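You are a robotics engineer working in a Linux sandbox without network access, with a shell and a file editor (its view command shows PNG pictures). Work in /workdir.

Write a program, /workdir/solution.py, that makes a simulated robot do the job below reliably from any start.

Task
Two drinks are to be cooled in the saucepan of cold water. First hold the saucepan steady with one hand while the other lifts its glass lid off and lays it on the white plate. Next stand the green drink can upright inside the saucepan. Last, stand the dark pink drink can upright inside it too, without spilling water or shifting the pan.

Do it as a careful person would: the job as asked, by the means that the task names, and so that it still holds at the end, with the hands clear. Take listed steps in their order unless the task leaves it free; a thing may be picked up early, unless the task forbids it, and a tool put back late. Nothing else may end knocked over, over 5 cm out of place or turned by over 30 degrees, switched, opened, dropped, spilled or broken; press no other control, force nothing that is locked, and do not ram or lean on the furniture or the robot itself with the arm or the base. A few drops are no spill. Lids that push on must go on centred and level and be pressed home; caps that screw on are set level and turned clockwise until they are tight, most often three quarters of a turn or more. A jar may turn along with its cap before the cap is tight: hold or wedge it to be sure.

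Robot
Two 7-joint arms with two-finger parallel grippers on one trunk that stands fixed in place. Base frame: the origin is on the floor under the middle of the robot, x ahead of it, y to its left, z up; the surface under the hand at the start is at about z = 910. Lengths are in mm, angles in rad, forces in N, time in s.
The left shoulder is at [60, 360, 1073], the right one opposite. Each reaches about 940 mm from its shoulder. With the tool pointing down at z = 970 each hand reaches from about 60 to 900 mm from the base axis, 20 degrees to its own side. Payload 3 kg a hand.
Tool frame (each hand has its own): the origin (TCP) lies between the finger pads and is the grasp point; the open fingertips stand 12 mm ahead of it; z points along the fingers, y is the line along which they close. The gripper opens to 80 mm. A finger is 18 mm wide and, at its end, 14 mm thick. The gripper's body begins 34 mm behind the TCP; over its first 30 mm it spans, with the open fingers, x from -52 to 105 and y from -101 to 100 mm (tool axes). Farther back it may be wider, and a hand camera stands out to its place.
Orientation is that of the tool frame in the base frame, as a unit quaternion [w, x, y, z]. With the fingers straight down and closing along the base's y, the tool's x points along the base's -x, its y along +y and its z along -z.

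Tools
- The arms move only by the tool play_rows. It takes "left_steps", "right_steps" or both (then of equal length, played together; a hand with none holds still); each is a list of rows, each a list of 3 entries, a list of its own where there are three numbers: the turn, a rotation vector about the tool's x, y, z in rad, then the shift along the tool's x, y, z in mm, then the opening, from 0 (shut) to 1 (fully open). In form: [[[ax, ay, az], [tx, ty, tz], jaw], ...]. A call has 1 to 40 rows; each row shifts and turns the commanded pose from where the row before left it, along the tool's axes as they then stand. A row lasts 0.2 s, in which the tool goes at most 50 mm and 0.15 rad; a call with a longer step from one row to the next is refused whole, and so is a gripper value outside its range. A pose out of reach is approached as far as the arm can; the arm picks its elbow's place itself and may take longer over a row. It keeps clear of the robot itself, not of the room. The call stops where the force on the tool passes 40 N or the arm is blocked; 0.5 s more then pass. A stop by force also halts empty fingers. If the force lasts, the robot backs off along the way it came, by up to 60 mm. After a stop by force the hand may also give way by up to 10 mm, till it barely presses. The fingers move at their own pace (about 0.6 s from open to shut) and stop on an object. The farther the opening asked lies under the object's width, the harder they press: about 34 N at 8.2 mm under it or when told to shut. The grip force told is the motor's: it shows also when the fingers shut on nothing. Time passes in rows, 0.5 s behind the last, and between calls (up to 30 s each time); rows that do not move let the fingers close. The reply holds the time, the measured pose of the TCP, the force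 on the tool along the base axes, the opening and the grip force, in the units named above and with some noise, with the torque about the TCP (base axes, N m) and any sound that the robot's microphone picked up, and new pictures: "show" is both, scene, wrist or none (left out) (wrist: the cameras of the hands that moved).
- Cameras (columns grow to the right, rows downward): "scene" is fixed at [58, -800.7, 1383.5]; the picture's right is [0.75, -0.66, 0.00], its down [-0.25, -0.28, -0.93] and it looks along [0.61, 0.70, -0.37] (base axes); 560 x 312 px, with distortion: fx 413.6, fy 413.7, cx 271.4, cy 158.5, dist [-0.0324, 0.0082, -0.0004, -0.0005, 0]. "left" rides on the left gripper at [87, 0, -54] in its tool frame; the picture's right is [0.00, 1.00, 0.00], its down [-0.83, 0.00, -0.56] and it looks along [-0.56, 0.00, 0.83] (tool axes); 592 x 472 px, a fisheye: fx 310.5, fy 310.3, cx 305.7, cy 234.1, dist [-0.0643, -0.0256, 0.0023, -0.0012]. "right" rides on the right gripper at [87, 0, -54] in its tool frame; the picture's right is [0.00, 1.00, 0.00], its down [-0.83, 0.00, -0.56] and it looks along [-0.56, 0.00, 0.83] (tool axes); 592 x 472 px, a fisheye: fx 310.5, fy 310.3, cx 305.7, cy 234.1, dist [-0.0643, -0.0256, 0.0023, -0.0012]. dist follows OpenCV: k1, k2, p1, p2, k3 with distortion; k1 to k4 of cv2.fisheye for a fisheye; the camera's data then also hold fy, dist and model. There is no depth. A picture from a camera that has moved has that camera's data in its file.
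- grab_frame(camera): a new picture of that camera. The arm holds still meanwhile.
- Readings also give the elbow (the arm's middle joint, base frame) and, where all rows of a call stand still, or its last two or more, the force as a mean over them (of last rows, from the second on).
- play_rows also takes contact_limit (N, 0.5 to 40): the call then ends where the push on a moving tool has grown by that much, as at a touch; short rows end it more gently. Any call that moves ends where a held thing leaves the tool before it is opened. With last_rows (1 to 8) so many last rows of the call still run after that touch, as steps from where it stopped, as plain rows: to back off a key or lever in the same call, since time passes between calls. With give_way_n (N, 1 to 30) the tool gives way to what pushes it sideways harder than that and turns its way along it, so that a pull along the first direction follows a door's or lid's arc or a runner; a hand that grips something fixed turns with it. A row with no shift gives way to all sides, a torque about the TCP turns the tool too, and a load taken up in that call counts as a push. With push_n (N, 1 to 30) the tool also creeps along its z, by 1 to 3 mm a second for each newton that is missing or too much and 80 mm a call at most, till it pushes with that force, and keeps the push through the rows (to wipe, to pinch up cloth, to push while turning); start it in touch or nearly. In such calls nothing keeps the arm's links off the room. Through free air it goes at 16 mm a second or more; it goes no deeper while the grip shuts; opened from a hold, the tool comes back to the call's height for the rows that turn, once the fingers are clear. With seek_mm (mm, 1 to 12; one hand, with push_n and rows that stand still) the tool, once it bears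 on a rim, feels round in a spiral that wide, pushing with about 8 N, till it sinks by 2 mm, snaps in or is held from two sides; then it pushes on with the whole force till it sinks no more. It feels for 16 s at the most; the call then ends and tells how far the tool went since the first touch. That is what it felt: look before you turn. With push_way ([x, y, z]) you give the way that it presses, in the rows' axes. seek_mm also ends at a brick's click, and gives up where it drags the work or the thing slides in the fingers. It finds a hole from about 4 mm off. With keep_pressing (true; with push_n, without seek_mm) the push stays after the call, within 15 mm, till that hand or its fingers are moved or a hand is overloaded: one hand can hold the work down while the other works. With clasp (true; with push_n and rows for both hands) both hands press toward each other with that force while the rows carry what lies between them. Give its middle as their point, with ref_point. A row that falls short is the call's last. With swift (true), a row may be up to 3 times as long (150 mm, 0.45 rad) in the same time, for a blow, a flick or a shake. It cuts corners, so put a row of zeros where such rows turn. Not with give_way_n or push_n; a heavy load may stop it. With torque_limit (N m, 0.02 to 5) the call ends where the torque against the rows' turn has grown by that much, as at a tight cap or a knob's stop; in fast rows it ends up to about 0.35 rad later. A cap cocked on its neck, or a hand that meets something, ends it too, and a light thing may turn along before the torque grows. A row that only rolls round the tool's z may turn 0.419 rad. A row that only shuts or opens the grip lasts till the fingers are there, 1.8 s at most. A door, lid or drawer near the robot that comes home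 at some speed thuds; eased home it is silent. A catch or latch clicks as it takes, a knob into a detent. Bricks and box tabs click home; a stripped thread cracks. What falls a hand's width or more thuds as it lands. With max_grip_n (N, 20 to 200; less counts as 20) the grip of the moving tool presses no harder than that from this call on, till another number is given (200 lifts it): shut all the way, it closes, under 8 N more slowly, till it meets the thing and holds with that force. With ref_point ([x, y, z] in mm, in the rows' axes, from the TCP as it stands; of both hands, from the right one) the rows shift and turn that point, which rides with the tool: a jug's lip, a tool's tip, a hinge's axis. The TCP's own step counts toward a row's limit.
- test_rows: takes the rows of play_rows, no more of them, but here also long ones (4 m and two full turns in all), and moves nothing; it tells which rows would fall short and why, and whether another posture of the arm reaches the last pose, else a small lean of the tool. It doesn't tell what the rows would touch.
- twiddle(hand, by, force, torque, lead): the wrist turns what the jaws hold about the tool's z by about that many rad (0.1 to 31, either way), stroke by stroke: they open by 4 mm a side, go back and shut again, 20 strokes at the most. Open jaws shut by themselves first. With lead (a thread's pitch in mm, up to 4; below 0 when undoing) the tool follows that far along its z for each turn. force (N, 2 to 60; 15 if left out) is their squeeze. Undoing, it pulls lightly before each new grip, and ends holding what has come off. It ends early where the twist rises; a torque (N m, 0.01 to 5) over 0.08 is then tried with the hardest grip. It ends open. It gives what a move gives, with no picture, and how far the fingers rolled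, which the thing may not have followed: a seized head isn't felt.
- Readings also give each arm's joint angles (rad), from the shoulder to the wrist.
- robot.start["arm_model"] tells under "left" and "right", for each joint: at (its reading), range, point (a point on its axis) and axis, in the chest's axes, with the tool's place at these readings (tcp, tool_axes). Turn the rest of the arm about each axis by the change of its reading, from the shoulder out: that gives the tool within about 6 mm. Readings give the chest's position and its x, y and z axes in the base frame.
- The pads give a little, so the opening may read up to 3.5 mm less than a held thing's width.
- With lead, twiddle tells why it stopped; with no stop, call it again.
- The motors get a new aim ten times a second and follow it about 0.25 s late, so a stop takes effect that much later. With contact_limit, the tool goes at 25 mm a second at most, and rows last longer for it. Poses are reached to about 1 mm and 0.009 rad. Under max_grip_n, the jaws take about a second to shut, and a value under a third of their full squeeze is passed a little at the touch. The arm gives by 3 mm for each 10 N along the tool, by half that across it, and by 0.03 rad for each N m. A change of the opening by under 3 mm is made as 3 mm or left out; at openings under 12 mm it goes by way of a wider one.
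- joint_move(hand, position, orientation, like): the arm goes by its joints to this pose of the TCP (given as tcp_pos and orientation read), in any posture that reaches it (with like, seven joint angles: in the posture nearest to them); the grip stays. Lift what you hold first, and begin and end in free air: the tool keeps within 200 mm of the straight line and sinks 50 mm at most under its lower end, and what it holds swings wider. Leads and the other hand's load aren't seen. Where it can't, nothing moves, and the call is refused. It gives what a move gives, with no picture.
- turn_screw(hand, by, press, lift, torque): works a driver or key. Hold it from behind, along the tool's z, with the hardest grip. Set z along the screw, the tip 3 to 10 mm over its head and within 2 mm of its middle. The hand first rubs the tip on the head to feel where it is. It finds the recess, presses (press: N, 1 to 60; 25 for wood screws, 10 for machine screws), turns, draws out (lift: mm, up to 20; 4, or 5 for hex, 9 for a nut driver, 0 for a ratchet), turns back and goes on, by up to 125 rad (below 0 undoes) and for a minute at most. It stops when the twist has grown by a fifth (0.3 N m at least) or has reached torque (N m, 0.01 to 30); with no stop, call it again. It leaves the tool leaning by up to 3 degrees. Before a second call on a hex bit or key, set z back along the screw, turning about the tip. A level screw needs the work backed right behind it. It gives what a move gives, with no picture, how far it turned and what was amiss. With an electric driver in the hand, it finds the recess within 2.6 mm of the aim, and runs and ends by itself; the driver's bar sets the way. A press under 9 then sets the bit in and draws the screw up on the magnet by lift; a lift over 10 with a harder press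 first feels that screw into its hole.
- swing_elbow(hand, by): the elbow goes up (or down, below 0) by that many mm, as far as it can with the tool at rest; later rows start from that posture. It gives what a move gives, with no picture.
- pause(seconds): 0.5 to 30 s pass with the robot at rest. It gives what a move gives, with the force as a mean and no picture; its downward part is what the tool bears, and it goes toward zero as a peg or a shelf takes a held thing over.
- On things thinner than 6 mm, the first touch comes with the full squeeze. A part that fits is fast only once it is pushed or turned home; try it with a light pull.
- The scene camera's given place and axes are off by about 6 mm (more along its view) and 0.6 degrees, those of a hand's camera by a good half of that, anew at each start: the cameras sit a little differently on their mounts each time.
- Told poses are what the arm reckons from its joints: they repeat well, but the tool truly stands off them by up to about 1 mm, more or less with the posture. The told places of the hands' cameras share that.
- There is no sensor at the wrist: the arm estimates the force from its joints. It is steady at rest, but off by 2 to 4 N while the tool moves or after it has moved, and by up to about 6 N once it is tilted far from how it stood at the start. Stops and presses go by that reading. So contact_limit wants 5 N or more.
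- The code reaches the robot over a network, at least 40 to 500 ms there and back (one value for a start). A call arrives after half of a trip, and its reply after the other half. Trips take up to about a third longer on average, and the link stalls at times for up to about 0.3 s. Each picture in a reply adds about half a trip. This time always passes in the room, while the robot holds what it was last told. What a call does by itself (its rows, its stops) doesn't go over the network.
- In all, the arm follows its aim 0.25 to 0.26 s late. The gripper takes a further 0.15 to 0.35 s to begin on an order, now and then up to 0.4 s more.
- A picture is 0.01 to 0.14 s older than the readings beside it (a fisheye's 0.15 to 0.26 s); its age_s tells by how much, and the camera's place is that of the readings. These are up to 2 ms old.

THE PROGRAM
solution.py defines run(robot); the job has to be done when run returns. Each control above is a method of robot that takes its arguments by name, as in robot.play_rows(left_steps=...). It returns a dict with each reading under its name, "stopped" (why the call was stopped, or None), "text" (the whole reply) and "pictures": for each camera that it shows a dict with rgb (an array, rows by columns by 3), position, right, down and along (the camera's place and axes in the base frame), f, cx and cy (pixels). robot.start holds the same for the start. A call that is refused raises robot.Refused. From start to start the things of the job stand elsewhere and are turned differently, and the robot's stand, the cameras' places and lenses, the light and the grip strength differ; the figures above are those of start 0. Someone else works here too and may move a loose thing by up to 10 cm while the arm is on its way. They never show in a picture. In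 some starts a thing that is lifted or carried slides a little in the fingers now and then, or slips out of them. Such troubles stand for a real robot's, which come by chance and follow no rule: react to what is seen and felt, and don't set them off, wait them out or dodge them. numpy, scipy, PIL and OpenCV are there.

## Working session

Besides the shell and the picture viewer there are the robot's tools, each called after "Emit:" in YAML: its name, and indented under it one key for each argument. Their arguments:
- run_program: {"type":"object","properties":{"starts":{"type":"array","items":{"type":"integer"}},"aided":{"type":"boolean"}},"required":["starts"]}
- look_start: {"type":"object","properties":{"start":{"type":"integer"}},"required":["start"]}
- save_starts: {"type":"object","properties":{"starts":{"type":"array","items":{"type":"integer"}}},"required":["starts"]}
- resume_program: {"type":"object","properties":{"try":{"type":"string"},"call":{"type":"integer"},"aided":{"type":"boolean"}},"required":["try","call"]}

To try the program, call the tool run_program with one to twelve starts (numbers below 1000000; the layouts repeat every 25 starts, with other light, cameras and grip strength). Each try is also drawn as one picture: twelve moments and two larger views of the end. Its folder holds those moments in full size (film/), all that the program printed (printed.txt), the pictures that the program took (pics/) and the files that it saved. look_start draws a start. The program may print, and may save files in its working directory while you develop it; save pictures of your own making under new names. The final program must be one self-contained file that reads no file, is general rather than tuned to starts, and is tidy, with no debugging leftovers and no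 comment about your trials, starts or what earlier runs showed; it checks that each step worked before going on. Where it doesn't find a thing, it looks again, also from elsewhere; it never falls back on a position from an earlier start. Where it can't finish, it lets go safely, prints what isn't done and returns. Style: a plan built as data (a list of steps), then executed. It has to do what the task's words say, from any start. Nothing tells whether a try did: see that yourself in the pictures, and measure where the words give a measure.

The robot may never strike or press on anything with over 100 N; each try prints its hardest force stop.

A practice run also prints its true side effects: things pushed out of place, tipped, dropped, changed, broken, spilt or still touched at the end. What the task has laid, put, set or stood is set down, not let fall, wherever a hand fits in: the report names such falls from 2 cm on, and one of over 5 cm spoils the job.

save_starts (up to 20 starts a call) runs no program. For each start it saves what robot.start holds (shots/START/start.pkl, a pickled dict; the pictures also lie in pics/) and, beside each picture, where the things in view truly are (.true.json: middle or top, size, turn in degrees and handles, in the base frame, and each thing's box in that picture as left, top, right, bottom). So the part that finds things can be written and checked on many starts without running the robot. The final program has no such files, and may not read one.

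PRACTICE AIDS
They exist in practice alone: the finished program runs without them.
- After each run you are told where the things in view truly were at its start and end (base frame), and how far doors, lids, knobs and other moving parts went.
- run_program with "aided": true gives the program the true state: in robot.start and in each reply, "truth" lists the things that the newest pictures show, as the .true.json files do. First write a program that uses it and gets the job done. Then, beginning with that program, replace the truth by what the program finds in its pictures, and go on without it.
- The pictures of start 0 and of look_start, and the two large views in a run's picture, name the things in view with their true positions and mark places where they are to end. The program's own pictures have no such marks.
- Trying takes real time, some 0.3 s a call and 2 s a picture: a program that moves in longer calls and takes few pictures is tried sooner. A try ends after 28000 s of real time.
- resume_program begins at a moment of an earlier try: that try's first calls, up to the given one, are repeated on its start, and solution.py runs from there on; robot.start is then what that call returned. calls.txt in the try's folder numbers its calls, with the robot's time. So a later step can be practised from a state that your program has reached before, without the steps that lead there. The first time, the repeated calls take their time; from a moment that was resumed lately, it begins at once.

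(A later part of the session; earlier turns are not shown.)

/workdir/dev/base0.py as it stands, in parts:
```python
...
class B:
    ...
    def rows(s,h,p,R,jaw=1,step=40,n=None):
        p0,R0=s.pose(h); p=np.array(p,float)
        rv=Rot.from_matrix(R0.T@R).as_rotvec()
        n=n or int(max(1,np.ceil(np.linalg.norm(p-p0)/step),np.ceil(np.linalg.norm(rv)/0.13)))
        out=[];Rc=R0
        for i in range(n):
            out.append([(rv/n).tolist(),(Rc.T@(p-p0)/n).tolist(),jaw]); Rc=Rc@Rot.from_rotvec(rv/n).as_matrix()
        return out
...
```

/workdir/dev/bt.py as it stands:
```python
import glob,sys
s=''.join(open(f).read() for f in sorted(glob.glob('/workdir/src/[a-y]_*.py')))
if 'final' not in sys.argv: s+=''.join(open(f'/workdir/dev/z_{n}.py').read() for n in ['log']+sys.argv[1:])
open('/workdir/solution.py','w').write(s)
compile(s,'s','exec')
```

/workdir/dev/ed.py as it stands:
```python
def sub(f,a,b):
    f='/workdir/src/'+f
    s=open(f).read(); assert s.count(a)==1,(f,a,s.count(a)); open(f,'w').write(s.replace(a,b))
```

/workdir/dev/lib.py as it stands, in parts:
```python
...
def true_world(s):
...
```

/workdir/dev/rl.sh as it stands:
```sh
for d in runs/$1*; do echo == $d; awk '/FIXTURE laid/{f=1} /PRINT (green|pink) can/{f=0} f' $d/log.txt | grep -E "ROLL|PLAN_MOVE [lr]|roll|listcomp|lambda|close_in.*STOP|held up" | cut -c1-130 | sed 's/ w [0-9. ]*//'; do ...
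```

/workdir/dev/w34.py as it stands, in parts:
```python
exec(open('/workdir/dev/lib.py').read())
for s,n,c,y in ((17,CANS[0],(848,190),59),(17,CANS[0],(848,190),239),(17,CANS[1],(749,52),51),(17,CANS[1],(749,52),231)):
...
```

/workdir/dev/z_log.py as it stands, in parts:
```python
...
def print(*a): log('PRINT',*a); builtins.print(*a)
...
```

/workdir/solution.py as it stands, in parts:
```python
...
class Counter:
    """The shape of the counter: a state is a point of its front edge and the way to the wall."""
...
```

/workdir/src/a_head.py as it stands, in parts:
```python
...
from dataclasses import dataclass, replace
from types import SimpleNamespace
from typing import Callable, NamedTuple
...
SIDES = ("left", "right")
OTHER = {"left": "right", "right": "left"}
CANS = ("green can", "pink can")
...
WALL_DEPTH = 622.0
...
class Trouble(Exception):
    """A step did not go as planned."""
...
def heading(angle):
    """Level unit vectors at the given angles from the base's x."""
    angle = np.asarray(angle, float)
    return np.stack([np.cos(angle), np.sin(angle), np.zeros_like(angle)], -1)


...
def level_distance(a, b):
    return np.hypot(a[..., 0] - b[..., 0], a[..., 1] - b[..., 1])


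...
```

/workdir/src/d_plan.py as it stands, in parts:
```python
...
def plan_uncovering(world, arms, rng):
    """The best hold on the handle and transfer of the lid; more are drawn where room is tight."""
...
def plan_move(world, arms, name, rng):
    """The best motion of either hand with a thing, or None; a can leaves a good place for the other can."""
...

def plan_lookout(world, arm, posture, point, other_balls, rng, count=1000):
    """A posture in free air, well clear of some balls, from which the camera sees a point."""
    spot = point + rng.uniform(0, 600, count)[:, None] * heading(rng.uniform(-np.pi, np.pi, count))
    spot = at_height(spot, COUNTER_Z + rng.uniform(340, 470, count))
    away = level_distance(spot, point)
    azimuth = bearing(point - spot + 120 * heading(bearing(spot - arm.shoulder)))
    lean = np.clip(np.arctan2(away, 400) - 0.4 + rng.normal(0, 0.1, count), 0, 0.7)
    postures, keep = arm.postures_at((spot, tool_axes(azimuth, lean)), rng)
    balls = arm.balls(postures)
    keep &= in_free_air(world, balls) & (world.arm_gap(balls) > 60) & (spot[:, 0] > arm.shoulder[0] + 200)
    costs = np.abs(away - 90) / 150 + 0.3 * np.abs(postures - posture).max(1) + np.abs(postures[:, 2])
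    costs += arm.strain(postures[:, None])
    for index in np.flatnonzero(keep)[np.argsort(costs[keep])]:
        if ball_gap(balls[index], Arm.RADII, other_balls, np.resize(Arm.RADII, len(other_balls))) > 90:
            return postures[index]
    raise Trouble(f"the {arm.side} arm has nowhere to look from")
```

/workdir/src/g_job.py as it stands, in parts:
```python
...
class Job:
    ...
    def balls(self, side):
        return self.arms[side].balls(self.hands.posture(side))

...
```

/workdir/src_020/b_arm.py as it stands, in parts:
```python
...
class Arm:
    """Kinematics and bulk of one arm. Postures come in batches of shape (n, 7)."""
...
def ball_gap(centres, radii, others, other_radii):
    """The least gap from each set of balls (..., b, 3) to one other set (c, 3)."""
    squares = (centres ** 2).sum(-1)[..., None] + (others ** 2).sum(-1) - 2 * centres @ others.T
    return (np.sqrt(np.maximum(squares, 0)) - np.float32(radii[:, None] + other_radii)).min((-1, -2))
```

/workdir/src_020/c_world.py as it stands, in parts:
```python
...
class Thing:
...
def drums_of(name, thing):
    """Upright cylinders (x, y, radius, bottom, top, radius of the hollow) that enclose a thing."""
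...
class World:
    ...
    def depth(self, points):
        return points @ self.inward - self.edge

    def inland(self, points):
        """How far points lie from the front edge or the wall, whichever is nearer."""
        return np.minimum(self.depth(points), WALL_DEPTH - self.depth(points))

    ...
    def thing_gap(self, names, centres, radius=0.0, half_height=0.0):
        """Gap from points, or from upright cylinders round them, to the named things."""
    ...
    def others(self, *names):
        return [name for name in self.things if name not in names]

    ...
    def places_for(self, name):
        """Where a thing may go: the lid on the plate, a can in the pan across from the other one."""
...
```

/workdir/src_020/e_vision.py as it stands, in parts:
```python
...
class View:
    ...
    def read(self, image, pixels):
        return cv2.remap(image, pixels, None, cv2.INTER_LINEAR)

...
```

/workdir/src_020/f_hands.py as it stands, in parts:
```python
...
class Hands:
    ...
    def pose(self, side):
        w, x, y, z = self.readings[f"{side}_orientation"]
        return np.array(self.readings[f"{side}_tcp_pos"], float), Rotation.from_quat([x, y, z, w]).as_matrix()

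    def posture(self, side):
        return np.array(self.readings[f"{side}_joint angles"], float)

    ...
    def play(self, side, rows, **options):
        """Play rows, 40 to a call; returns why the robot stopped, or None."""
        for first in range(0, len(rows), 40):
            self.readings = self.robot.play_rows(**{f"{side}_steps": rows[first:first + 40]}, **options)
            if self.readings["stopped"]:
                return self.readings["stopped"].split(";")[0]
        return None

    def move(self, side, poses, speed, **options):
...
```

Emit:
run_program:
  starts: [5,10,24]
  aided: true

```text
start 5: the program ran to its end; ended at 741 s after 264 calls; force stops 0; side effects: none; picture: runs/022_start5/film.png
truly, at the start (base frame, mm): saucepan middle [503.0, -315.0, 959.0], turned -180.0 degrees; saucepan lid middle [586.0, -315.0, 1025.0], turned -180.0 degrees; greasy plate middle [489.0, 122.0, 920.0], turned 101.0 degrees; drink can middle [737.0, 260.0, 977.0], turned 63.0 degrees; saucepan top [586.0, -315.0, 915.0], turned -180.0 degrees; drink can middle [892.0, -49.0, 977.0], turned 5.0 degrees; dishwasher tablet middle [730.0, -230.0, 917.0], turned 115.0 degrees; dishwasher tablet middle [730.0, -290.0, 917.0], turned 90.0 degrees; dishwasher tablet middle [730.0, -170.0, 917.0], turned 140.0 degrees
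truly, at the end (base frame, mm): saucepan middle [502.0, -315.0, 959.0], turned -179.0 degrees; saucepan lid middle [487.0, 122.0, 952.0], turned -129.0 degrees; greasy plate middle [489.0, 122.0, 920.0], turned 101.0 degrees; drink can middle [565.0, -282.0, 982.0], turned -159.0 degrees; drink can middle [605.0, -344.0, 982.0], turned 25.0 degrees; dishwasher tablet middle [730.0, -290.0, 917.0], turned 90.0 degrees; dishwasher tablet middle [730.0, -230.0, 917.0], turned 115.0 degrees; dishwasher tablet middle [730.0, -170.0, 917.0], turned 140.0 degrees; whisk middle [993.0, -636.0, 1412.0], turned 92.0 degrees
truly, parts that move: top kitchen sink unit drawer slides from 0 (shut) to 475 (open) mm: 0 at the start, 0 to 0 on the way, 0 at the end; second kitchen sink unit drawer slides from 0 (shut) to 475 (open) mm: 0 at the start, 0 to 0 on the way, 0 at the end; tap spout turns from 0 (shut) to 60 (open) degrees: 0 at the start, 0 to 0 on the way, 0 at the end; tap lever turns from 0 (shut) to 40 (open) degrees: -0 at the start, -0 to -0 on the way, -0 at the end
LID True
Trying to stand the green can in the pan: the left arm has nowhere to look from.
Trying to stand the green can in the pan: the left arm has nowhere to look from.
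green can True
pink can True

start 10: the program ran to its end; ended at 841 s after 283 calls; force stops 0; side effects: none; picture: runs/022_start10/film.png
truly, at the start (base frame, mm): saucepan middle [356.0, -146.0, 959.0], turned 165.0 degrees; saucepan lid middle [436.0, -167.0, 1025.0], turned 165.0 degrees; greasy plate middle [491.0, 316.0, 920.0], turned 7.0 degrees; drink can middle [659.0, 106.0, 977.0], turned -87.0 degrees; saucepan top [436.0, -167.0, 915.0], turned 165.0 degrees; drink can middle [865.0, 74.0, 977.0], turned 41.0 degrees; dishwasher tablet middle [730.0, -240.0, 917.0], turned 90.0 degrees; dishwasher tablet middle [730.0, -180.0, 917.0], turned 115.0 degrees; dishwasher tablet middle [730.0, -120.0, 917.0], turned 140.0 degrees
truly, at the end (base frame, mm): saucepan middle [356.0, -145.0, 959.0], turned 165.0 degrees; saucepan lid middle [490.0, 317.0, 952.0], turned -93.0 degrees; greasy plate middle [491.0, 316.0, 920.0], turned 7.0 degrees; drink can middle [435.0, -203.0, 982.0], turned 167.0 degrees; drink can middle [438.0, -130.0, 982.0], turned -132.0 degrees; dishwasher tablet middle [730.0, -180.0, 917.0], turned 115.0 degrees; dishwasher tablet middle [730.0, -240.0, 917.0], turned 90.0 degrees; dishwasher tablet middle [730.0, -120.0, 917.0], turned 140.0 degrees
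truly, parts that move: top kitchen sink unit drawer slides from 0 (shut) to 475 (open) mm: 0 at the start, 0 to 0 on the way, 0 at the end; second kitchen sink unit drawer slides from 0 (shut) to 475 (open) mm: 0 at the start, 0 to 0 on the way, 0 at the end; kitchen window handle turns from 0 (shut) to 90 (open) degrees: 0 at the start, 0 to 0 on the way, 0 at the end; tap spout turns from 0 (shut) to 60 (open) degrees: 0 at the start, 0 to 0 on the way, 0 at the end; tap lever turns from 0 (shut) to 40 (open) degrees: -0 at the start, -0 to -0 on the way, -0 at the end
LID True
green can True
pink can True

start 24: the program ran to its end; ended at 927 s after 290 calls; force stops 0; side effects: none; picture: runs/022_start24/film.png
truly, at the start (base frame, mm): saucepan middle [509.0, -235.0, 959.0], turned 104.0 degrees; saucepan lid middle [530.0, -316.0, 1025.0], turned 104.0 degrees; greasy plate middle [786.0, 288.0, 920.0], turned -152.0 degrees; drink can middle [820.0, 100.0, 977.0], turned 90.0 degrees; drink can middle [908.0, 97.0, 977.0], turned -142.0 degrees; dishwasher tablet middle [780.0, -291.0, 917.0], turned 90.0 degrees; dishwasher tablet middle [780.0, -231.0, 917.0], turned 115.0 degrees; dishwasher tablet middle [780.0, -171.0, 917.0], turned 140.0 degrees
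truly, at the end (base frame, mm): saucepan middle [509.0, -235.0, 959.0], turned 105.0 degrees; saucepan lid middle [787.0, 288.0, 952.0], turned -149.0 degrees; greasy plate middle [786.0, 288.0, 920.0], turned -152.0 degrees; drink can middle [513.0, -348.0, 982.0], turned 37.0 degrees; drink can middle [548.0, -282.0, 982.0], turned -50.0 degrees
truly, parts that move: top kitchen sink unit drawer slides from 0 (shut) to 475 (open) mm: 0 at the start, 0 to 0 on the way, 0 at the end; second kitchen sink unit drawer slides from 0 (shut) to 475 (open) mm: 0 at the start, 0 to 0 on the way, 0 at the end; tap lever turns from 0 (shut) to 40 (open) degrees: -0 at the start, -0 to -0 on the way, -0 at the end; tap spout turns from 0 (shut) to 60 (open) degrees: 0 at the start, 0 to 0 on the way, 0 at the end
LID True
Trying to stand the green can in the pan: the left arm has nowhere to look from.
green can True
pink can True
```

```bash
cd /workdir; sh dev/rl.sh 022; grep -B4 "nowhere" runs/022_start*/log.txt | cut -c1-150
```

```text
== runs/022_start10
PLAN_MOVE left green can c16.6 lean24 sl0 cam0.4
  217.5 <lambda> l [600.9, 77.0, 1050.3] F [0.0, -2.0, 0.2]
  224.5 <lambda> l [625.4, 63.2, 986.2] F [-3.1, -0.4, 1.0]
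  228.4 <lambda> l [596.5, 79.0, 979.8] F [1.6, -0.9, 0.1]
  231.6 <lambda> l [568.3, 95.1, 979.6] F [-0.2, -0.6, -1.7]
  235.2 <lambda> l [539.0, 111.3, 1164.8] F [0.4, -1.7, -0.8]
ROLL from [608.0, 72.0, 939.0] plan [575.7  89.  910. ]
ROLL to [553.0, 104.0, 939.0] -30.0
ROLL to [553.0, 104.0, 939.0] -30.0
PLAN_MOVE left green can c15.1 lean30 sl0 cam0.5
  294.1 roll l [511.4, 128.7, 981.7] F [-0.4, 0.7, 7.9]
  297.7 roll l [478.8, 146.5, 1161.2] F [-0.9, -0.4, -1.2]
ROLL from [553.0, 104.0, 939.0] plan [520.3 121.1 910. ]
ROLL to [515.0, 126.0, 939.0] 150.0
ROLL to [515.0, 126.0, 939.0] 150.0
PLAN_MOVE left green can c1.1 lean29 sl0 cam0.5
PLAN_MOVE right green can c1.2 lean12 sl0 cam-0.2
PLAN_MOVE left pink can c22.5 lean36 sl0 cam-0.6
  585.3 <lambda> l [858.8, 138.1, 1042.8] F [-0.3, -1.6, -0.3]
  592.2 <lambda> l [895.7, 117.0, 986.6] F [0.0, 0.9, 0.8]
  596.2 <lambda> l [867.3, 133.4, 982.4] F [0.4, -2.0, 3.6]
  599.4 <lambda> l [838.8, 149.1, 980.4] F [1.5, 0.9, 3.3]
  603.1 <lambda> l [798.0, 171.4, 1162.8] F [-2.4, -1.9, -1.5]
ROLL from [882.0, 124.0, 939.0] plan [848.9 141.8 910. ]
ROLL to [853.0, 142.0, 939.0] -33.0
ROLL to [853.0, 142.0, 939.0] -33.0
PLAN_MOVE left pink can c21.7 lean33 sl0 cam-0.5
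  655.1 roll l [812.3, 171.3, 980.0] F [-1.9, -1.5, 4.3]
  658.7 roll l [776.3, 197.4, 1162.8] F [0.5, -0.5, -0.5]
ROLL from [853.0, 142.0, 939.0] plan [820.7 161.5 910. ]
ROLL to [821.0, 164.0, 939.0] -35.0
ROLL to [821.0, 164.0, 939.0] -35.0
PLAN_MOVE left pink can c14.3 lean29 sl-0 cam0.5
PLAN_MOVE left pink can c1.2 lean27 sl1 cam0.4
PLAN_MOVE left pink can c1.4 lean25 sl0 cam-0.4
== runs/022_start24
PLAN_MOVE left green can c20.1 lean34 sl0 cam-0.6
  292.8 <lambda> l [738.4, 80.7, 1044.7] F [0.3, 0.8, 1.4]
  300.4 <lambda> l [776.6, 89.5, 985.7] F [-0.1, 1.5, 0.0]
  304.5 <lambda> l [745.5, 82.8, 981.2] F [-0.5, -0.4, 0.1]
  307.8 <lambda> l [714.1, 77.2, 982.8] F [-0.3, 2.7, 4.2]
  311.5 <lambda> l [670.0, 68.8, 1162.4] F [-0.3, 0.6, -0.4]
ROLL from [761.0, 87.0, 939.0] plan [728.9  80.1 910. ]
ROLL to [706.0, 78.0, 939.0] -171.0
ROLL to [706.0, 78.0, 939.0] -171.0
PLAN_MOVE left green can c30.3 lean29 sl0 cam0.5
  367.7 roll l [658.3, 69.3, 982.9] F [0.9, 3.0, 9.1]
  371.4 roll l [618.8, 64.8, 1160.1] F [1.2, 0.8, 0.1]
ROLL from [706.0, 78.0, 939.0] plan [672.9  73.1 910. ]
ROLL to [659.0, 70.0, 939.0] 9.0
ROLL to [659.0, 70.0, 939.0] 9.0
PLAN_MOVE right green can c1.4 lean40 sl-0 cam0.6
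PLAN_MOVE right green can c1.1 lean24 sl0 cam-0.4
PLAN_MOVE right green can c1.2 lean24 sl0 cam-0.4
PLAN_MOVE left pink can c22.6 lean29 sl0 cam-0.5
  709.1 <lambda> l [847.2, 69.7, 1047.8] F [-0.6, 1.3, 0.2]
  716.4 <lambda> l [869.3, 44.0, 986.5] F [-0.5, 1.0, -0.3]
  720.6 <lambda> l [848.5, 68.7, 980.8] F [-0.1, 1.3, 0.5]
  723.9 <lambda> l [830.2, 95.9, 982.4] F [-0.8, 1.3, 4.6]
  727.6 <lambda> l [804.7, 123.6, 1162.5] F [-1.9, 2.5, -1.7]
ROLL from [858.0, 58.0, 939.0] plan [835.9  84.8 910. ]
ROLL to [828.0, 99.0, 939.0] -53.0
ROLL to [828.0, 99.0, 939.0] -53.0
PLAN_MOVE left pink can c23.9 lean24 sl0 cam-0.4
  783.1 roll l [802.3, 134.9, 982.4] F [-0.4, -2.3, 8.0]
  787.0 roll l [782.3, 163.3, 1160.8] F [-0.7, 1.5, -1.9]
ROLL from [828.0, 99.0, 939.0] plan [808.4 126.5 910. ]
ROLL to [800.0, 136.0, 939.0] -53.0
ROLL to [800.0, 136.0, 939.0] -53.0
PLAN_MOVE left pink can c1.7 lean40 sl-0 cam0.6
PLAN_MOVE left pink can c1.9 lean45 sl0 cam-0.7
== runs/022_start5
PLAN_MOVE left green can c18.3 lean23 sl0 cam-0.4
  191.8 <lambda> l [728.2, 262.4, 1050.6] F [0.1, -1.5, 1.9]
  198.3 <lambda> l [757.3, 260.3, 986.6] F [0.9, -1.3, 0.7]
  202.1 <lambda> l [725.2, 263.3, 979.7] F [1.4, -2.0, 0.8]
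  205.1 <lambda> l [692.4, 263.8, 982.0] F [-0.4, -1.6, 5.7]
  208.5 <lambda> l [661.2, 267.1, 1162.4] F [0.0, -1.7, -0.2]
ROLL from [739.0, 263.0, 939.0] plan [703.3 262.9 910. ]
ROLL to [696.0, 266.0, 939.0] 177.0
ROLL to [696.0, 266.0, 939.0] 177.0
PLAN_MOVE left green can c17.2 lean24 sl0 cam-0.4
  259.4 roll l [649.7, 265.5, 981.9] F [3.3, -0.8, 9.3]
  262.8 roll l [616.0, 267.0, 1160.7] F [0.0, -1.7, -0.1]
ROLL from [696.0, 266.0, 939.0] plan [659.2 264.  910. ]
ROLL to [644.0, 269.0, 939.0] 177.0
ROLL to [644.0, 269.0, 939.0] 177.0
PLAN_MOVE left green can c1.3 lean38 sl-0 cam0.6
PLAN_MOVE right green can c1.2 lean25 sl0 cam-0.4
PLAN_MOVE right green can c1.2 lean25 sl0 cam-0.4
PLAN_MOVE left green can c1.3 lean20 sl0 cam-0.3
PLAN_MOVE right pink can c21.6 lean27 sl0 cam-0.5
  551.4 <lambda> r [790.1, -22.9, 1049.6] F [-2.2, 0.0, -0.4]
  557.8 <lambda> r [816.1, -5.0, 986.0] F [-1.2, 0.3, 1.0]
  561.6 <lambda> r [791.5, -24.0, 981.3] F [-1.9, 0.7, 3.4]
  564.6 <lambda> r [764.4, -42.8, 979.1] F [-0.7, 0.1, 0.6]
  568.0 <lambda> r [735.6, -62.4, 1164.9] F [-2.1, -0.5, -0.2]
ROLL from [804.0, -14.0, 939.0] plan [771.8 -34.1 910. ]
ROLL to [783.0, -28.0, 939.0] 33.0
ROLL to [783.0, -28.0, 939.0] 33.0
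PLAN_MOVE right pink can c28.7 lean23 sl0 cam-0.4
  613.7 roll r [747.5, -52.7, 977.6] F [-1.3, 0.0, -0.3]
  617.1 roll r [722.8, -72.2, 1164.8] F [-0.9, 0.2, -0.3]
ROLL from [783.0, -28.0, 939.0] plan [753.8 -44.9 910. ]
ROLL to [761.0, -44.0, 939.0] -146.0
ROLL to [761.0, -44.0, 939.0] -146.0
PLAN_MOVE right pink can c1.8 lean26 sl-3 cam0.4
PLAN_MOVE right pink can c2.0 lean22 sl0 cam-0.4
runs/022_start24/log.txt-LOOK 36 find  LID(787,287)e1 pla(786,288) gre(660,53) PAN(530,-314,105d)e1 PIN(908,96)e1
runs/022_start24/log.txt-SEEK ('green can', True, Thing(foot=array([667.4,  43.8, 910. ]), yaw=np.float64(0.0), fallen=False, lost=False, blur=inf))
runs/022_start24/log.txt-LOOK 36 find  LID(787,287)e1 pla(786,288) GRE(667,44)e2 PAN(530,-315,105d)e1 PIN(908,96)e1
runs/022_start24/log.txt-PLAN_MOVE right green can c1.1 lean24 sl0 cam-0.4
runs/022_start24/log.txt:PRINT Trying to stand the green can in the pan: the left arm has nowhere to look from.
--
runs/022_start5/log.txt-LOOK 34 find  LID(485,119)e3 PLA(485,121)e4 gre(639,263) PAN(581,-312,-180d)e4 PIN(891,-51)e2
runs/022_start5/log.txt-SEEK ('green can', True, Thing(foot=array([641.9, 253.4, 910. ]), yaw=np.float64(0.0), fallen=False, lost=False, blur=inf))
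runs/022_start5/log.txt-LOOK 34 find  LID(485,119)e3 PLA(485,121)e4 GRE(642,253)e3 PAN(581,-312,-180d)e4 PIN(891,-51)e2
runs/022_start5/log.txt-PLAN_MOVE right green can c1.2 lean25 sl0 cam-0.4
runs/022_start5/log.txt:PRINT Trying to stand the green can in the pan: the left arm has nowhere to look from.
--
runs/022_start5/log.txt-  353.9 travel r [574.1, -400.4, 1348.2] F [-0.1, 0.5, -1.2] w 79.9 0.0 dq 0.18   
runs/022_start5/log.txt-  355.3 travel l [506.4, 454.6, 1261.0] F [-0.3, 0.4, 0.0] w 79.9 0.0 dq 0.00   
runs/022_start5/log.txt-LOOK 35 find  LID(485,119)e3 PLA(485,121)e4 GRE(642,253)e3 PAN(580,-315,-178d)e6 PIN(891,-51)e2
runs/022_start5/log.txt-PLAN_MOVE right green can c1.2 lean25 sl0 cam-0.4
runs/022_start5/log.txt:PRINT Trying to stand the green can in the pan: the left arm has nowhere to look from.
```

```bash
cd /workdir && python3 - <<'E'
import sys; sys.path.insert(0,'dev')
from ed import sub
sub('d_plan.py','other_balls, rng, count=1000):','other_balls, rng, count=1600):')
sub('d_plan.py','spot = point + rng.uniform(0, 600, count)','spot = point + rng.uniform(0, 950, count)')
sub('f_hands.py','''            self.readings = self.robot.play_rows(**{f"{side}_steps": rows[first:first + 40]}, **options)
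''','''            try:
                self.readings = self.robot.play_rows(**{f"{side}_steps": rows[first:first + 40]}, **options)
            except self.robot.Refused as refusal:
                return str(refusal)
''')
E
cat > dev/tmoved.py <<'E'
exec(open('/workdir/dev/lib.py').read())
# every step must plan (with a lookout) when one thing has been moved by up to 10 cm
for s in map(int,sys.argv[1:]):
    m=f'{s:2d}'; t=time.time(); r2=np.random.default_rng(100+s)
    for moved in ('plate','pan',*CANS):
        st,w=true_world(s); arms={h:Arm(h,st) for h in SIDES}; rng=np.random.default_rng(s); q={h:np.array(st[h+'_joint angles']) for h in SIDES}
        group=[moved]+['lid']*(moved=='pan')
        for _ in range(200):
            by=r2.uniform(50,100)*heading(r2.uniform(-np.pi,np.pi)); th=replace(w.things[moved],foot=w.things[moved].foot+by); D=np.array(drums_of(moved,th))
            P=np.column_stack([D[:,:2],(D[:,3]+D[:,4])/2])
            if w.thing_gap(w.others(*group),P,D[:,2],(D[:,4]-D[:,3])/2).min()>15 and w.inland(P[0])>D[0,2]+10: break
        for n in group: w.things[n].foot=w.things[n].foot+by
        m+=f' | {moved[:3]}'
        try:
            if moved not in CANS:
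                hold,tr=plan_uncovering(w,arms,rng); m+=f' {hold.cost+tr.cost:.0f}'
                plan_lookout(w,arms[tr.side],q[tr.side],w.things['pan'].foot,arms[hold.side].balls(hold.track).reshape(-1,3),rng)
            w.things['lid']=Thing(w.places_for('lid')[0])
            for n in CANS*(moved!='plate'):
                mo=plan_move(w,arms,n,rng)
                if mo is None: raise Trouble(f'no plan {n} {w.things[n].foot[:2]} w{WALL_DEPTH-w.depth(w.things[n].foot):.0f}')
                o=OTHER[mo.side]; p=plan_lookout(w,arms[o],q[o],mo.place,arms[mo.side].balls(mo.track).reshape(-1,3),rng)
                m+=f' {mo.cost:.0f}@{level_distance(arms[o].pose(p)[0],mo.place):.0f}'; w.things[n]=Thing(mo.place)
        except Trouble as e: m+=f' FAIL {e}'
    print(m,'%.0fs'%(time.time()-t),flush=True)
E
export OMP_NUM_THREADS=1; (timeout 1700 python3 dev/tmoved.py 0 1 2 3 4 5 6 7 8 9 10 11 12 > /tmp/r0.txt 2>&1 &  timeout 1700 python3 dev/tmoved.py 13 14 15 16 17 18 19 20 21 22 23 24 > /tmp/r1.txt 2>&1; wait); cat /tmp/r0.txt /tmp/r1.txt
```

```text
Still running in the background as job /tmp/bash_jobs.1000/aced02f1e1a4 (pid 5807).
```

```bash
cat /tmp/bash_jobs.1000/aced02f1e1a4/stdout /tmp/bash_jobs.1000/aced02f1e1a4/stderr; cd /workdir; grep -l MOVED runs/*/log.txt; grep -h -E "has moved|not where" runs/*/printed.txt | sort | uniq -c
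```

```text
 0 | pla 2 | pan 2 1@208 1@173 | gre 1@130 1@94 | pin 1@169 2@264 47s
 1 | pla 1 | pan 1 1@183 2@220 | gre 1@142 1@108 | pin 1@142 3@145 37s
 2 | pla 1 | pan 1 FAIL the right arm has nowhere to look from | gre FAIL no plan green can [821.32  -1.55] w71 | pin 4@94 2@193 29s
 3 | pla 2 | pan 2 1@213 1@181 | gre 1@153 1@183 | pin 1@153 2@127 47s
 4 | pla 1 | pan 1 5@399 1@145 | gre 4@111 2@412 | pin 4@274 1@110 42s
 5 | pla 2 | pan 4 FAIL the right arm has nowhere to look from | gre 1@147 3@441 | pin 1@147 4@387 47s
 6 | pla 5 FAIL the right arm has nowhere to look from | pan FAIL the hands cannot reach the handle, the lid and the plate together | gre 1@93 2@427 | pin 1@192 2@372 166s
 7 | pla 1 | pan 1 1@191 5@379 | gre 1@184 3@213 | pin 1@184 3@308 29s
 8 | pla 3 | pan 3 1@139 3@228 | gre 1@139 3@139 | pin 1@129 3@190 26s
 9 | pla 1 | pan 1 1@134 3@488 | gre 2@68 3@420 | pin 2@204 1@125 40s
10 | pla 3 | pan 2 1@177 2@149 | gre 1@171 1@169 | pin 1@184 2@132 35s
11 | pla 1 | pan 1 1@175 1@132 | gre 1@178 1@175 | pin 1@189 1@164 46s
12 | pla 4 | pan 3 1@199 2@149 | gre 1@224 3@272 | pin 2@237 3@205 60s
13 | pla 2 | pan 3 1@242 1@139 | gre 1@170 1@166 | pin 1@170 2@121 41s
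14 | pla 5 | pan 6 1@375 3@260 | gre 1@420 2@313 | pin 1@471 2@313 134s
15 | pla 3 | pan 3 2@120 2@227 | gre 2@109 2@202 | pin 2@120 2@202 27s
16 | pla 3 | pan 4 3@97 2@386 | gre 2@164 1@142 | pin 3@132 1@180 87s
17 | pla 1 | pan 2 2@125 3@532 | gre 3@75 2@410 | pin 2@104 2@410 37s
18 | pla 2 | pan 3 1@129 2@337 | gre 1@177 2@276 | pin 1@188 FAIL no plan pink can [943.98 -27.68] w98 33s
19 | pla 2 | pan 3 1@89 3@235 | gre 1@203 2@114 | pin 2@86 2@301 40s
20 | pla 5 | pan FAIL the hands cannot reach the handle, the lid and the plate together | gre 1@308 1@268 | pin 1@240 2@207 24s
21 | pla 1 | pan 1 1@517 2@184 | gre 1@169 2@98 | pin 1@162 4@91 36s
22 | pla 1 | pan 1 1@202 2@199 | gre FAIL no plan green can [ 979.07 -123.88] w63 | pin 1@215 2@217 23s
23 | pla 1 | pan 2 1@101 2@224 | gre 1@124 1@248 | pin 2@124 FAIL no plan pink can [ 925.  -190.8] w67 25s
24 | pla 7 | pan 5 1@152 2@96 | gre 1@493 1@186 | pin 1@181 FAIL no plan pink can [958.02 128.15] w84 48s
runs/012_start107020/log.txt
runs/012_start63007/log.txt
runs/016_start22/log.txt
runs/016_start23/log.txt
runs/016_start28/log.txt
runs/016_start33/log.txt
runs/017_start23/log.txt
runs/017_start27/log.txt
runs/017_start28/log.txt
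runs/017_start32/log.txt
runs/017_start34/log.txt
runs/017_start36/log.txt
runs/019_start23/log.txt
      5 Trying to hold the pan and lay its lid on the plate: the lid is not where it was.
      2 Trying to hold the pan and lay its lid on the plate: the pan has moved.
      3 Trying to hold the pan and lay its lid on the plate: the pan is not where it was.
      6 Trying to stand the green can in the pan: the green can has moved.
      1 Trying to stand the green can in the pan: the green can is not where it was.
      7 Trying to stand the pink can in the pan: the pink can has moved.
      1 Trying to stand the pink can in the pan: the pink can is not where it was.
```

```bash
cd /workdir; grep -E "has moved|not where" runs/*/printed.txt | cut -c6-120; for d in 012_start107020 012_start63007 019_start23; do grep -B1 MOVED <(grep LOOK runs/$d/log.txt) | head -4 | cut -c1-140; done; grep -B6 -A8 "not where" <(grep -v travel runs/018_start200015/log.txt) | cut -c1-150
```

```text
007_start2/printed.txt:Trying to hold the pan and lay its lid on the plate: the pan is not where it was.
007_start2/printed.txt:Trying to hold the pan and lay its lid on the plate: the pan is not where it was.
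007_start2/printed.txt:Trying to hold the pan and lay its lid on the plate: the pan is not where it was.
007_start2/printed.txt:Trying to hold the pan and lay its lid on the plate: the pan has moved.
008_start12/printed.txt:Trying to hold the pan and lay its lid on the plate: the lid is not where it was.
008_start12/printed.txt:Trying to hold the pan and lay its lid on the plate: the lid is not where it was.
008_start12/printed.txt:Trying to hold the pan and lay its lid on the plate: the lid is not where it was.
008_start12/printed.txt:Trying to hold the pan and lay its lid on the plate: the lid is not where it was.
008_start16/printed.txt:Trying to hold the pan and lay its lid on the plate: the pan has moved.
016_start23/printed.txt:Trying to stand the green can in the pan: the green can has moved.
016_start23/printed.txt:Trying to stand the green can in the pan: the green can has moved.
016_start23/printed.txt:Trying to stand the green can in the pan: the green can has moved.
016_start23/printed.txt:Trying to stand the green can in the pan: the green can has moved.
016_start23/printed.txt:Trying to stand the green can in the pan: the green can has moved.
016_start23/printed.txt:Trying to stand the green can in the pan: the green can has moved.
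016_start28/printed.txt:Trying to stand the pink can in the pan: the pink can has moved.
016_start28/printed.txt:Trying to stand the pink can in the pan: the pink can has moved.
016_start28/printed.txt:Trying to stand the pink can in the pan: the pink can has moved.
016_start28/printed.txt:Trying to stand the pink can in the pan: the pink can has moved.
016_start28/printed.txt:Trying to stand the pink can in the pan: the pink can has moved.
016_start28/printed.txt:Trying to stand the pink can in the pan: the pink can has moved.
016_start33/printed.txt:Trying to stand the pink can in the pan: the pink can has moved.
018_start110012/printed.txt:Trying to hold the pan and lay its lid on the plate: the lid is not where it was.
018_start140024/printed.txt:Trying to stand the green can in the pan: the green can is not where it was.
018_start200015/printed.txt:Trying to stand the pink can in the pan: the pink can is not where it was.
LOOK 2 aim  LID(632,214) PLA(346,664) GRE(635,511) PIN(877,502) PAN(632,214,-18d)
LOOK 3 aim  LID(632,215) PLA(306,712)MOVED GRE(635,511) PIN(877,507) PAN(632,215,-18d)
--
LOOK 9 find  LID(307,712) pla(306,712) GRE(635,511) PIN(877,509) PAN(629,222,-21d)
LOOK 19 aim  lid(574,231) pla(575,233) GRE(441,-181) PIN(957,-251) PAN(462,-213,-25d)
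LOOK 22 line_up  LID(577,195)MOVED pla(575,233) GRE(441,-181) pin(957,-251) PAN(462,-213,-25d)
LOOK 23 find  LID(573,203) pla(575,233) GRE(441,-181) PIN(482,-241) PAN(461,-213,-25d)
LOOK 24 find  LID(576,232)MOVED PLA(575,233) GRE(441,-181) PIN(482,-242) PAN(459,-213,-24d)
LOOK 48 aim  lid(478,250) pla(476,247) GRE(383,-165) PIN(859,-229) PAN(399,-199,-6d)
LOOK 51 line_up  LID(482,213)MOVED PLA(476,247) GRE(383,-164) pin(859,-229) PAN(397,-200,-7d)
LOOK 52 find  LID(482,213) pla(476,247) GRE(382,-165) PIN(411,-234) PAN(397,-199,-8d)
LOOK 53 find  LID(478,249)MOVED PLA(478,250) GRE(382,-165) PIN(413,-233) PAN(396,-199,-8d)
PLAN_MOVE right pink can c2.1 lean51 sl0 cam-0.8
LOOK 17 aim  lid(777,233) PLA(777,233) GRE(419,-140) PIN(884,-265) PAN(436,-173,-177d)
  144.8 close_in r [827.1, -273.1, 1066.8] F [0.2, -0.4, -0.7] w 80.0 0.1    
LOOK 18 aim  lid(777,233) PLA(777,233) GRE(419,-140) PIN(884,-265) PAN(436,-173,-177d)
  150.4 close_in r [879.7, -265.4, 1022.0] F [0.9, -1.8, -0.3] w 80.0 0.1    
LOOK 19 aim  lid(777,233) pla(777,233) GRE(419,-140) pin(884,-265) PAN(436,-173,-177d)
PRINT Trying to stand the pink can in the pan: the pink can is not where it was.
  153.3 grip l [545.2, -17.8, 1329.2] F [-1.0, 2.2, 0.4] w 80.0 0.1    
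  154.7 grip r [879.7, -265.4, 1022.2] F [0.9, -1.7, -0.3] w 80.0 0.0    
  159.7 release r [789.7, -317.5, 1264.5] F [0.6, -2.2, -1.2] w 80.0 0.1    
LOOK 20 find  lid(777,233) PLA(777,233) GRE(419,-140) pin(884,-265) PAN(436,-173,-177d)
LOOK 21 find  LID(777,233) PLA(777,233) GRE(419,-140) pin(884,-265) PAN(436,-173,-177d)
SEEK ('pink can', True, Thing(foot=array([ 882.8, -258.9,  910. ]), yaw=np.float64(0.0), fallen=False, lost=False, blur=inf))
LOOK 21 find  LID(777,233) PLA(777,233) GRE(419,-140) PIN(883,-259) PAN(436,-173,-177d)
PLAN_MOVE right pink can c2.5 lean46 sl0 cam-0.7
```

```bash
cd /workdir && python3 - <<'E'
import sys; sys.path.insert(0,'dev')
from ed import sub
sub('d_plan.py','''    for index in np.flatnonzero(keep)[np.argsort(costs[keep])]:
        if ball_gap(balls[index], Arm.RADII, other_balls, np.resize(Arm.RADII, len(other_balls))) > 90:
''','''    for wanted, index in product((90, 35), np.flatnonzero(keep)[np.argsort(costs[keep])]):
        if ball_gap(balls[index], Arm.RADII, other_balls, np.resize(Arm.RADII, len(other_balls))) > wanted:
''')
sub('a_head.py','from types import','from itertools import product\nfrom types import')
E
export OMP_NUM_THREADS=1; (timeout 550 python3 dev/tmoved.py 2 5 > /tmp/r0.txt 2>&1 &  timeout 550 python3 dev/tmoved.py 6 > /tmp/r1.txt 2>&1; wait); cat /tmp/r0.txt /tmp/r1.txt
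```

```text
 2 | pla 1 | pan 1 4@71 2@127 | gre FAIL no plan green can [821.32  -1.55] w71 | pin 4@94 2@193 31s
 5 | pla 2 | pan 4 1@143 3@442 | gre 1@147 3@441 | pin 1@147 4@387 54s
 6 | pla 5 | pan FAIL the hands cannot reach the handle, the lid and the plate together | gre 1@93 2@427 | pin 1@192 2@372 163s
```

```bash
cd /workdir && python3 dev/bt.py final && wc solution.py && awk 'length>120{print FILENAME": "FNR": "length}' solution.py; python3 - <<'E'
import ast,re,collections
s=open('/workdir/solution.py').read(); t=ast.parse(s)
uses=collections.Counter()
for n in ast.walk(t):
    if isinstance(n,ast.Name) and isinstance(n.ctx,ast.Load): uses[n.id]+=1
    if isinstance(n,ast.Attribute) and isinstance(n.ctx,ast.Load): uses[n.attr]+=1
for n in ast.walk(t):
    if isinstance(n,(ast.FunctionDef,ast.ClassDef)) and not uses[n.name] and n.name!='__init__': print('unused def',n.name)
    if isinstance(n,ast.Name) and isinstance(n.ctx,ast.Store) and not uses[n.id] and n.id!='_': print('unused name',n.id,n.lineno)
    if isinstance(n,ast.alias) and not uses[n.asname or n.name]: print('unused import',n.name)
    if isinstance(n,ast.FunctionDef):
        L={x.id for x in ast.walk(n) if isinstance(x,ast.Name) and isinstance(x.ctx,ast.Load)}
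        for x in ast.walk(n):
            if isinstance(x,ast.Name) and isinstance(x.ctx,ast.Store) and x.id not in L and x.id!='_': print('unused local',n.name,x.id)
        for a in n.args.args:
            if a.arg not in L and a.arg!='self': print('unused arg',n.name,a.arg)
print(re.findall(r'.*(?:open\(|print\(|truth|pickle|trial|debug).*',s))
E
export OMP_NUM_THREADS=1; cat dev/tplan.py | head -20; (timeout 550 python3 dev/tplan.py 0 1 2 3 4 5 6 7 8 9 10 11 12 > /tmp/r0.txt 2>&1 &  timeout 550 python3 dev/tplan.py 13 14 15 16 17 18 19 20 21 22 23 24 > /tmp/r1.txt 2>&1; wait); cat /tmp/r0.txt /tmp/r1.txt | sed -E 's/ sl-?0 / /g; s/ cam-?[0-9.]+//g' | cut -c1-130
```

```text
 1584  9637 78371 solution.py
unused def run
['            print(f"Trying to {step.words}: {trouble}.")', '                print("Not done: " + "; ".join(rest.words for rest in PLAN[index:]) + ".")', '    print("Done: the lid lies on the plate and both cans stand in the pan.")']
exec(open('/workdir/dev/lib.py').read())
for s in map(int,sys.argv[1:]):
    st,w=true_world(s); arms={h:Arm(h,st) for h in SIDES}; rng=np.random.default_rng(0); t=time.time(); m=f'{s:2d}'
    try:
        h,tr=plan_uncovering(w,arms,rng); g=ball_gap(arms[tr.side].balls(tr.track),Arm.RADII,arms[h.side].balls(h.track[0]),Arm.RADII).min(); m+=f' hold {descr(h)} lid {descr(tr)} gap{g:.0f}'
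    except Trouble as e: m+=' NOLID'
    w.things['lid']=Thing(w.places_for('lid')[0])
    for c in CANS:
        try: mo=plan_move(w,arms,c,rng); w.things[c]=Thing(mo.place); m+=' | '+descr(mo)
        except AttributeError as e: m+=' | NONE'
    print(m.replace(' sl0','').replace(' sl-0',''),'%.0fs'%(time.time()-t),flush=True)
 0 hold r c1.0 lean12 sl-10 lid l c0.6 lean27 h1074 gap45 | l c1.0 lean25 h1152 | l c1.2 lean26 h1197 18s
 1 hold r c0.6 lean1 lid l c0.3 lean0 h1074 gap61 | l c1.3 lean20 h1151 | l c1.3 lean30 h1197 16s
 2 hold r c0.9 lean6 sl5 lid l c0.3 lean4 h1074 gap59 | l c4.3 lean54 h1197 | r c2.0 lean18 h1195 15s
 3 hold r c1.6 lean7 lid l c0.6 lean22 h1074 gap52 | l c1.3 lean0 h1146 | l c1.3 lean22 h1196 19s
 4 hold r c0.6 lean0 lid l c0.4 lean13 h1074 gap58 | r c5.9 lean55 h1152 | l c1.2 lean28 h1152 19s
 5 hold r c1.4 lean1 lid l c1.0 lean31 h1074 gap45 | l c1.4 lean27 h1152 | r c2.6 lean46 h1243 18s
 6 hold r c3.8 lean44 sl-30 lid l c2.8 lean36 h1224 gap43 | l c1.7 lean45 h1153 | r c1.9 lean15 h1239 74s
 7 hold r c0.8 lean9 lid l c0.6 lean27 h1074 gap58 | l c1.1 lean23 h1151 | r c3.3 lean53 h1152 10s
 8 hold r c1.6 lean21 sl-19 lid l c1.1 lean27 h1119 gap54 | l c1.2 lean38 h1153 | r c3.5 lean51 h1153 9s
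 9 hold r c0.6 lean7 lid l c0.5 lean13 h1074 gap55 | l c1.2 lean26 h1152 | l c1.4 lean35 h1153 15s
10 hold r c1.9 lean2 lid l c0.9 lean29 h1119 gap52 | l c1.1 lean20 h1151 | l c1.5 lean23 h1196 17s
11 hold r c0.6 lean1 lid l c0.3 lean0 h1074 gap61 | l c1.1 lean28 h1152 | r c1.4 lean35 h1153 16s
12 hold r c3.7 lean51 sl-49 lid l c0.5 lean20 h1074 gap27 | l c1.1 lean26 h1152 | l c2.7 lean40 h1198 52s
13 hold r c1.7 lean21 sl-19 lid l c0.9 lean31 h1119 gap47 | l c1.2 lean20 h1151 | l c1.4 lean32 h1198 20s
14 hold r c6.4 lean62 sl59 lid l c1.9 lean24 h1224 gap43 | l c1.0 lean26 h1152 | r c2.7 lean35 h1153 76s
15 hold r c2.5 lean35 sl-35 lid l c0.5 lean22 h1074 gap52 | l c2.5 lean46 h1153 | r c1.8 lean35 h1153 10s
16 hold l c2.4 lean40 sl40 lid r c0.6 lean0 h1074 gap44 | l c2.8 lean43 h1153 | l c1.8 lean31 h1152 34s
17 hold r c0.6 lean1 lid l c0.4 lean17 h1074 gap59 | l c1.4 lean35 h1198 | r c2.3 lean22 h1151 14s
18 hold l c1.9 lean29 lid r c0.4 lean7 h1074 gap46 | l c1.0 lean19 h1150 | r c2.2 lean32 h1243 16s
19 hold l c1.5 lean22 lid r c0.6 lean5 h1074 gap59 | l c1.7 lean29 h1152 | l c1.5 lean34 h1153 18s
20 hold r c3.5 lean53 sl-53 lid l c0.4 lean0 h1074 gap54 | l c1.1 lean3 h1146 | l c1.7 lean35 h1243 14s
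21 hold r c1.1 lean2 lid l c0.4 lean0 h1074 gap72 | l c1.1 lean0 h1146 | l c1.9 lean41 h1198 12s
22 hold r c0.6 lean0 lid l c0.3 lean2 h1074 gap67 | r c1.6 lean28 h1152 | r c1.9 lean39 h1198 10s
23 hold r c1.2 lean17 lid l c0.6 lean17 h1074 gap51 | l c1.3 lean38 h1153 | r c2.0 lean21 h1241 10s
24 hold r c4.4 lean51 sl-48 lid l c2.5 lean28 h1224 gap43 | l c1.8 lean33 h1153 | l c1.4 lean35 h1198 19s
```

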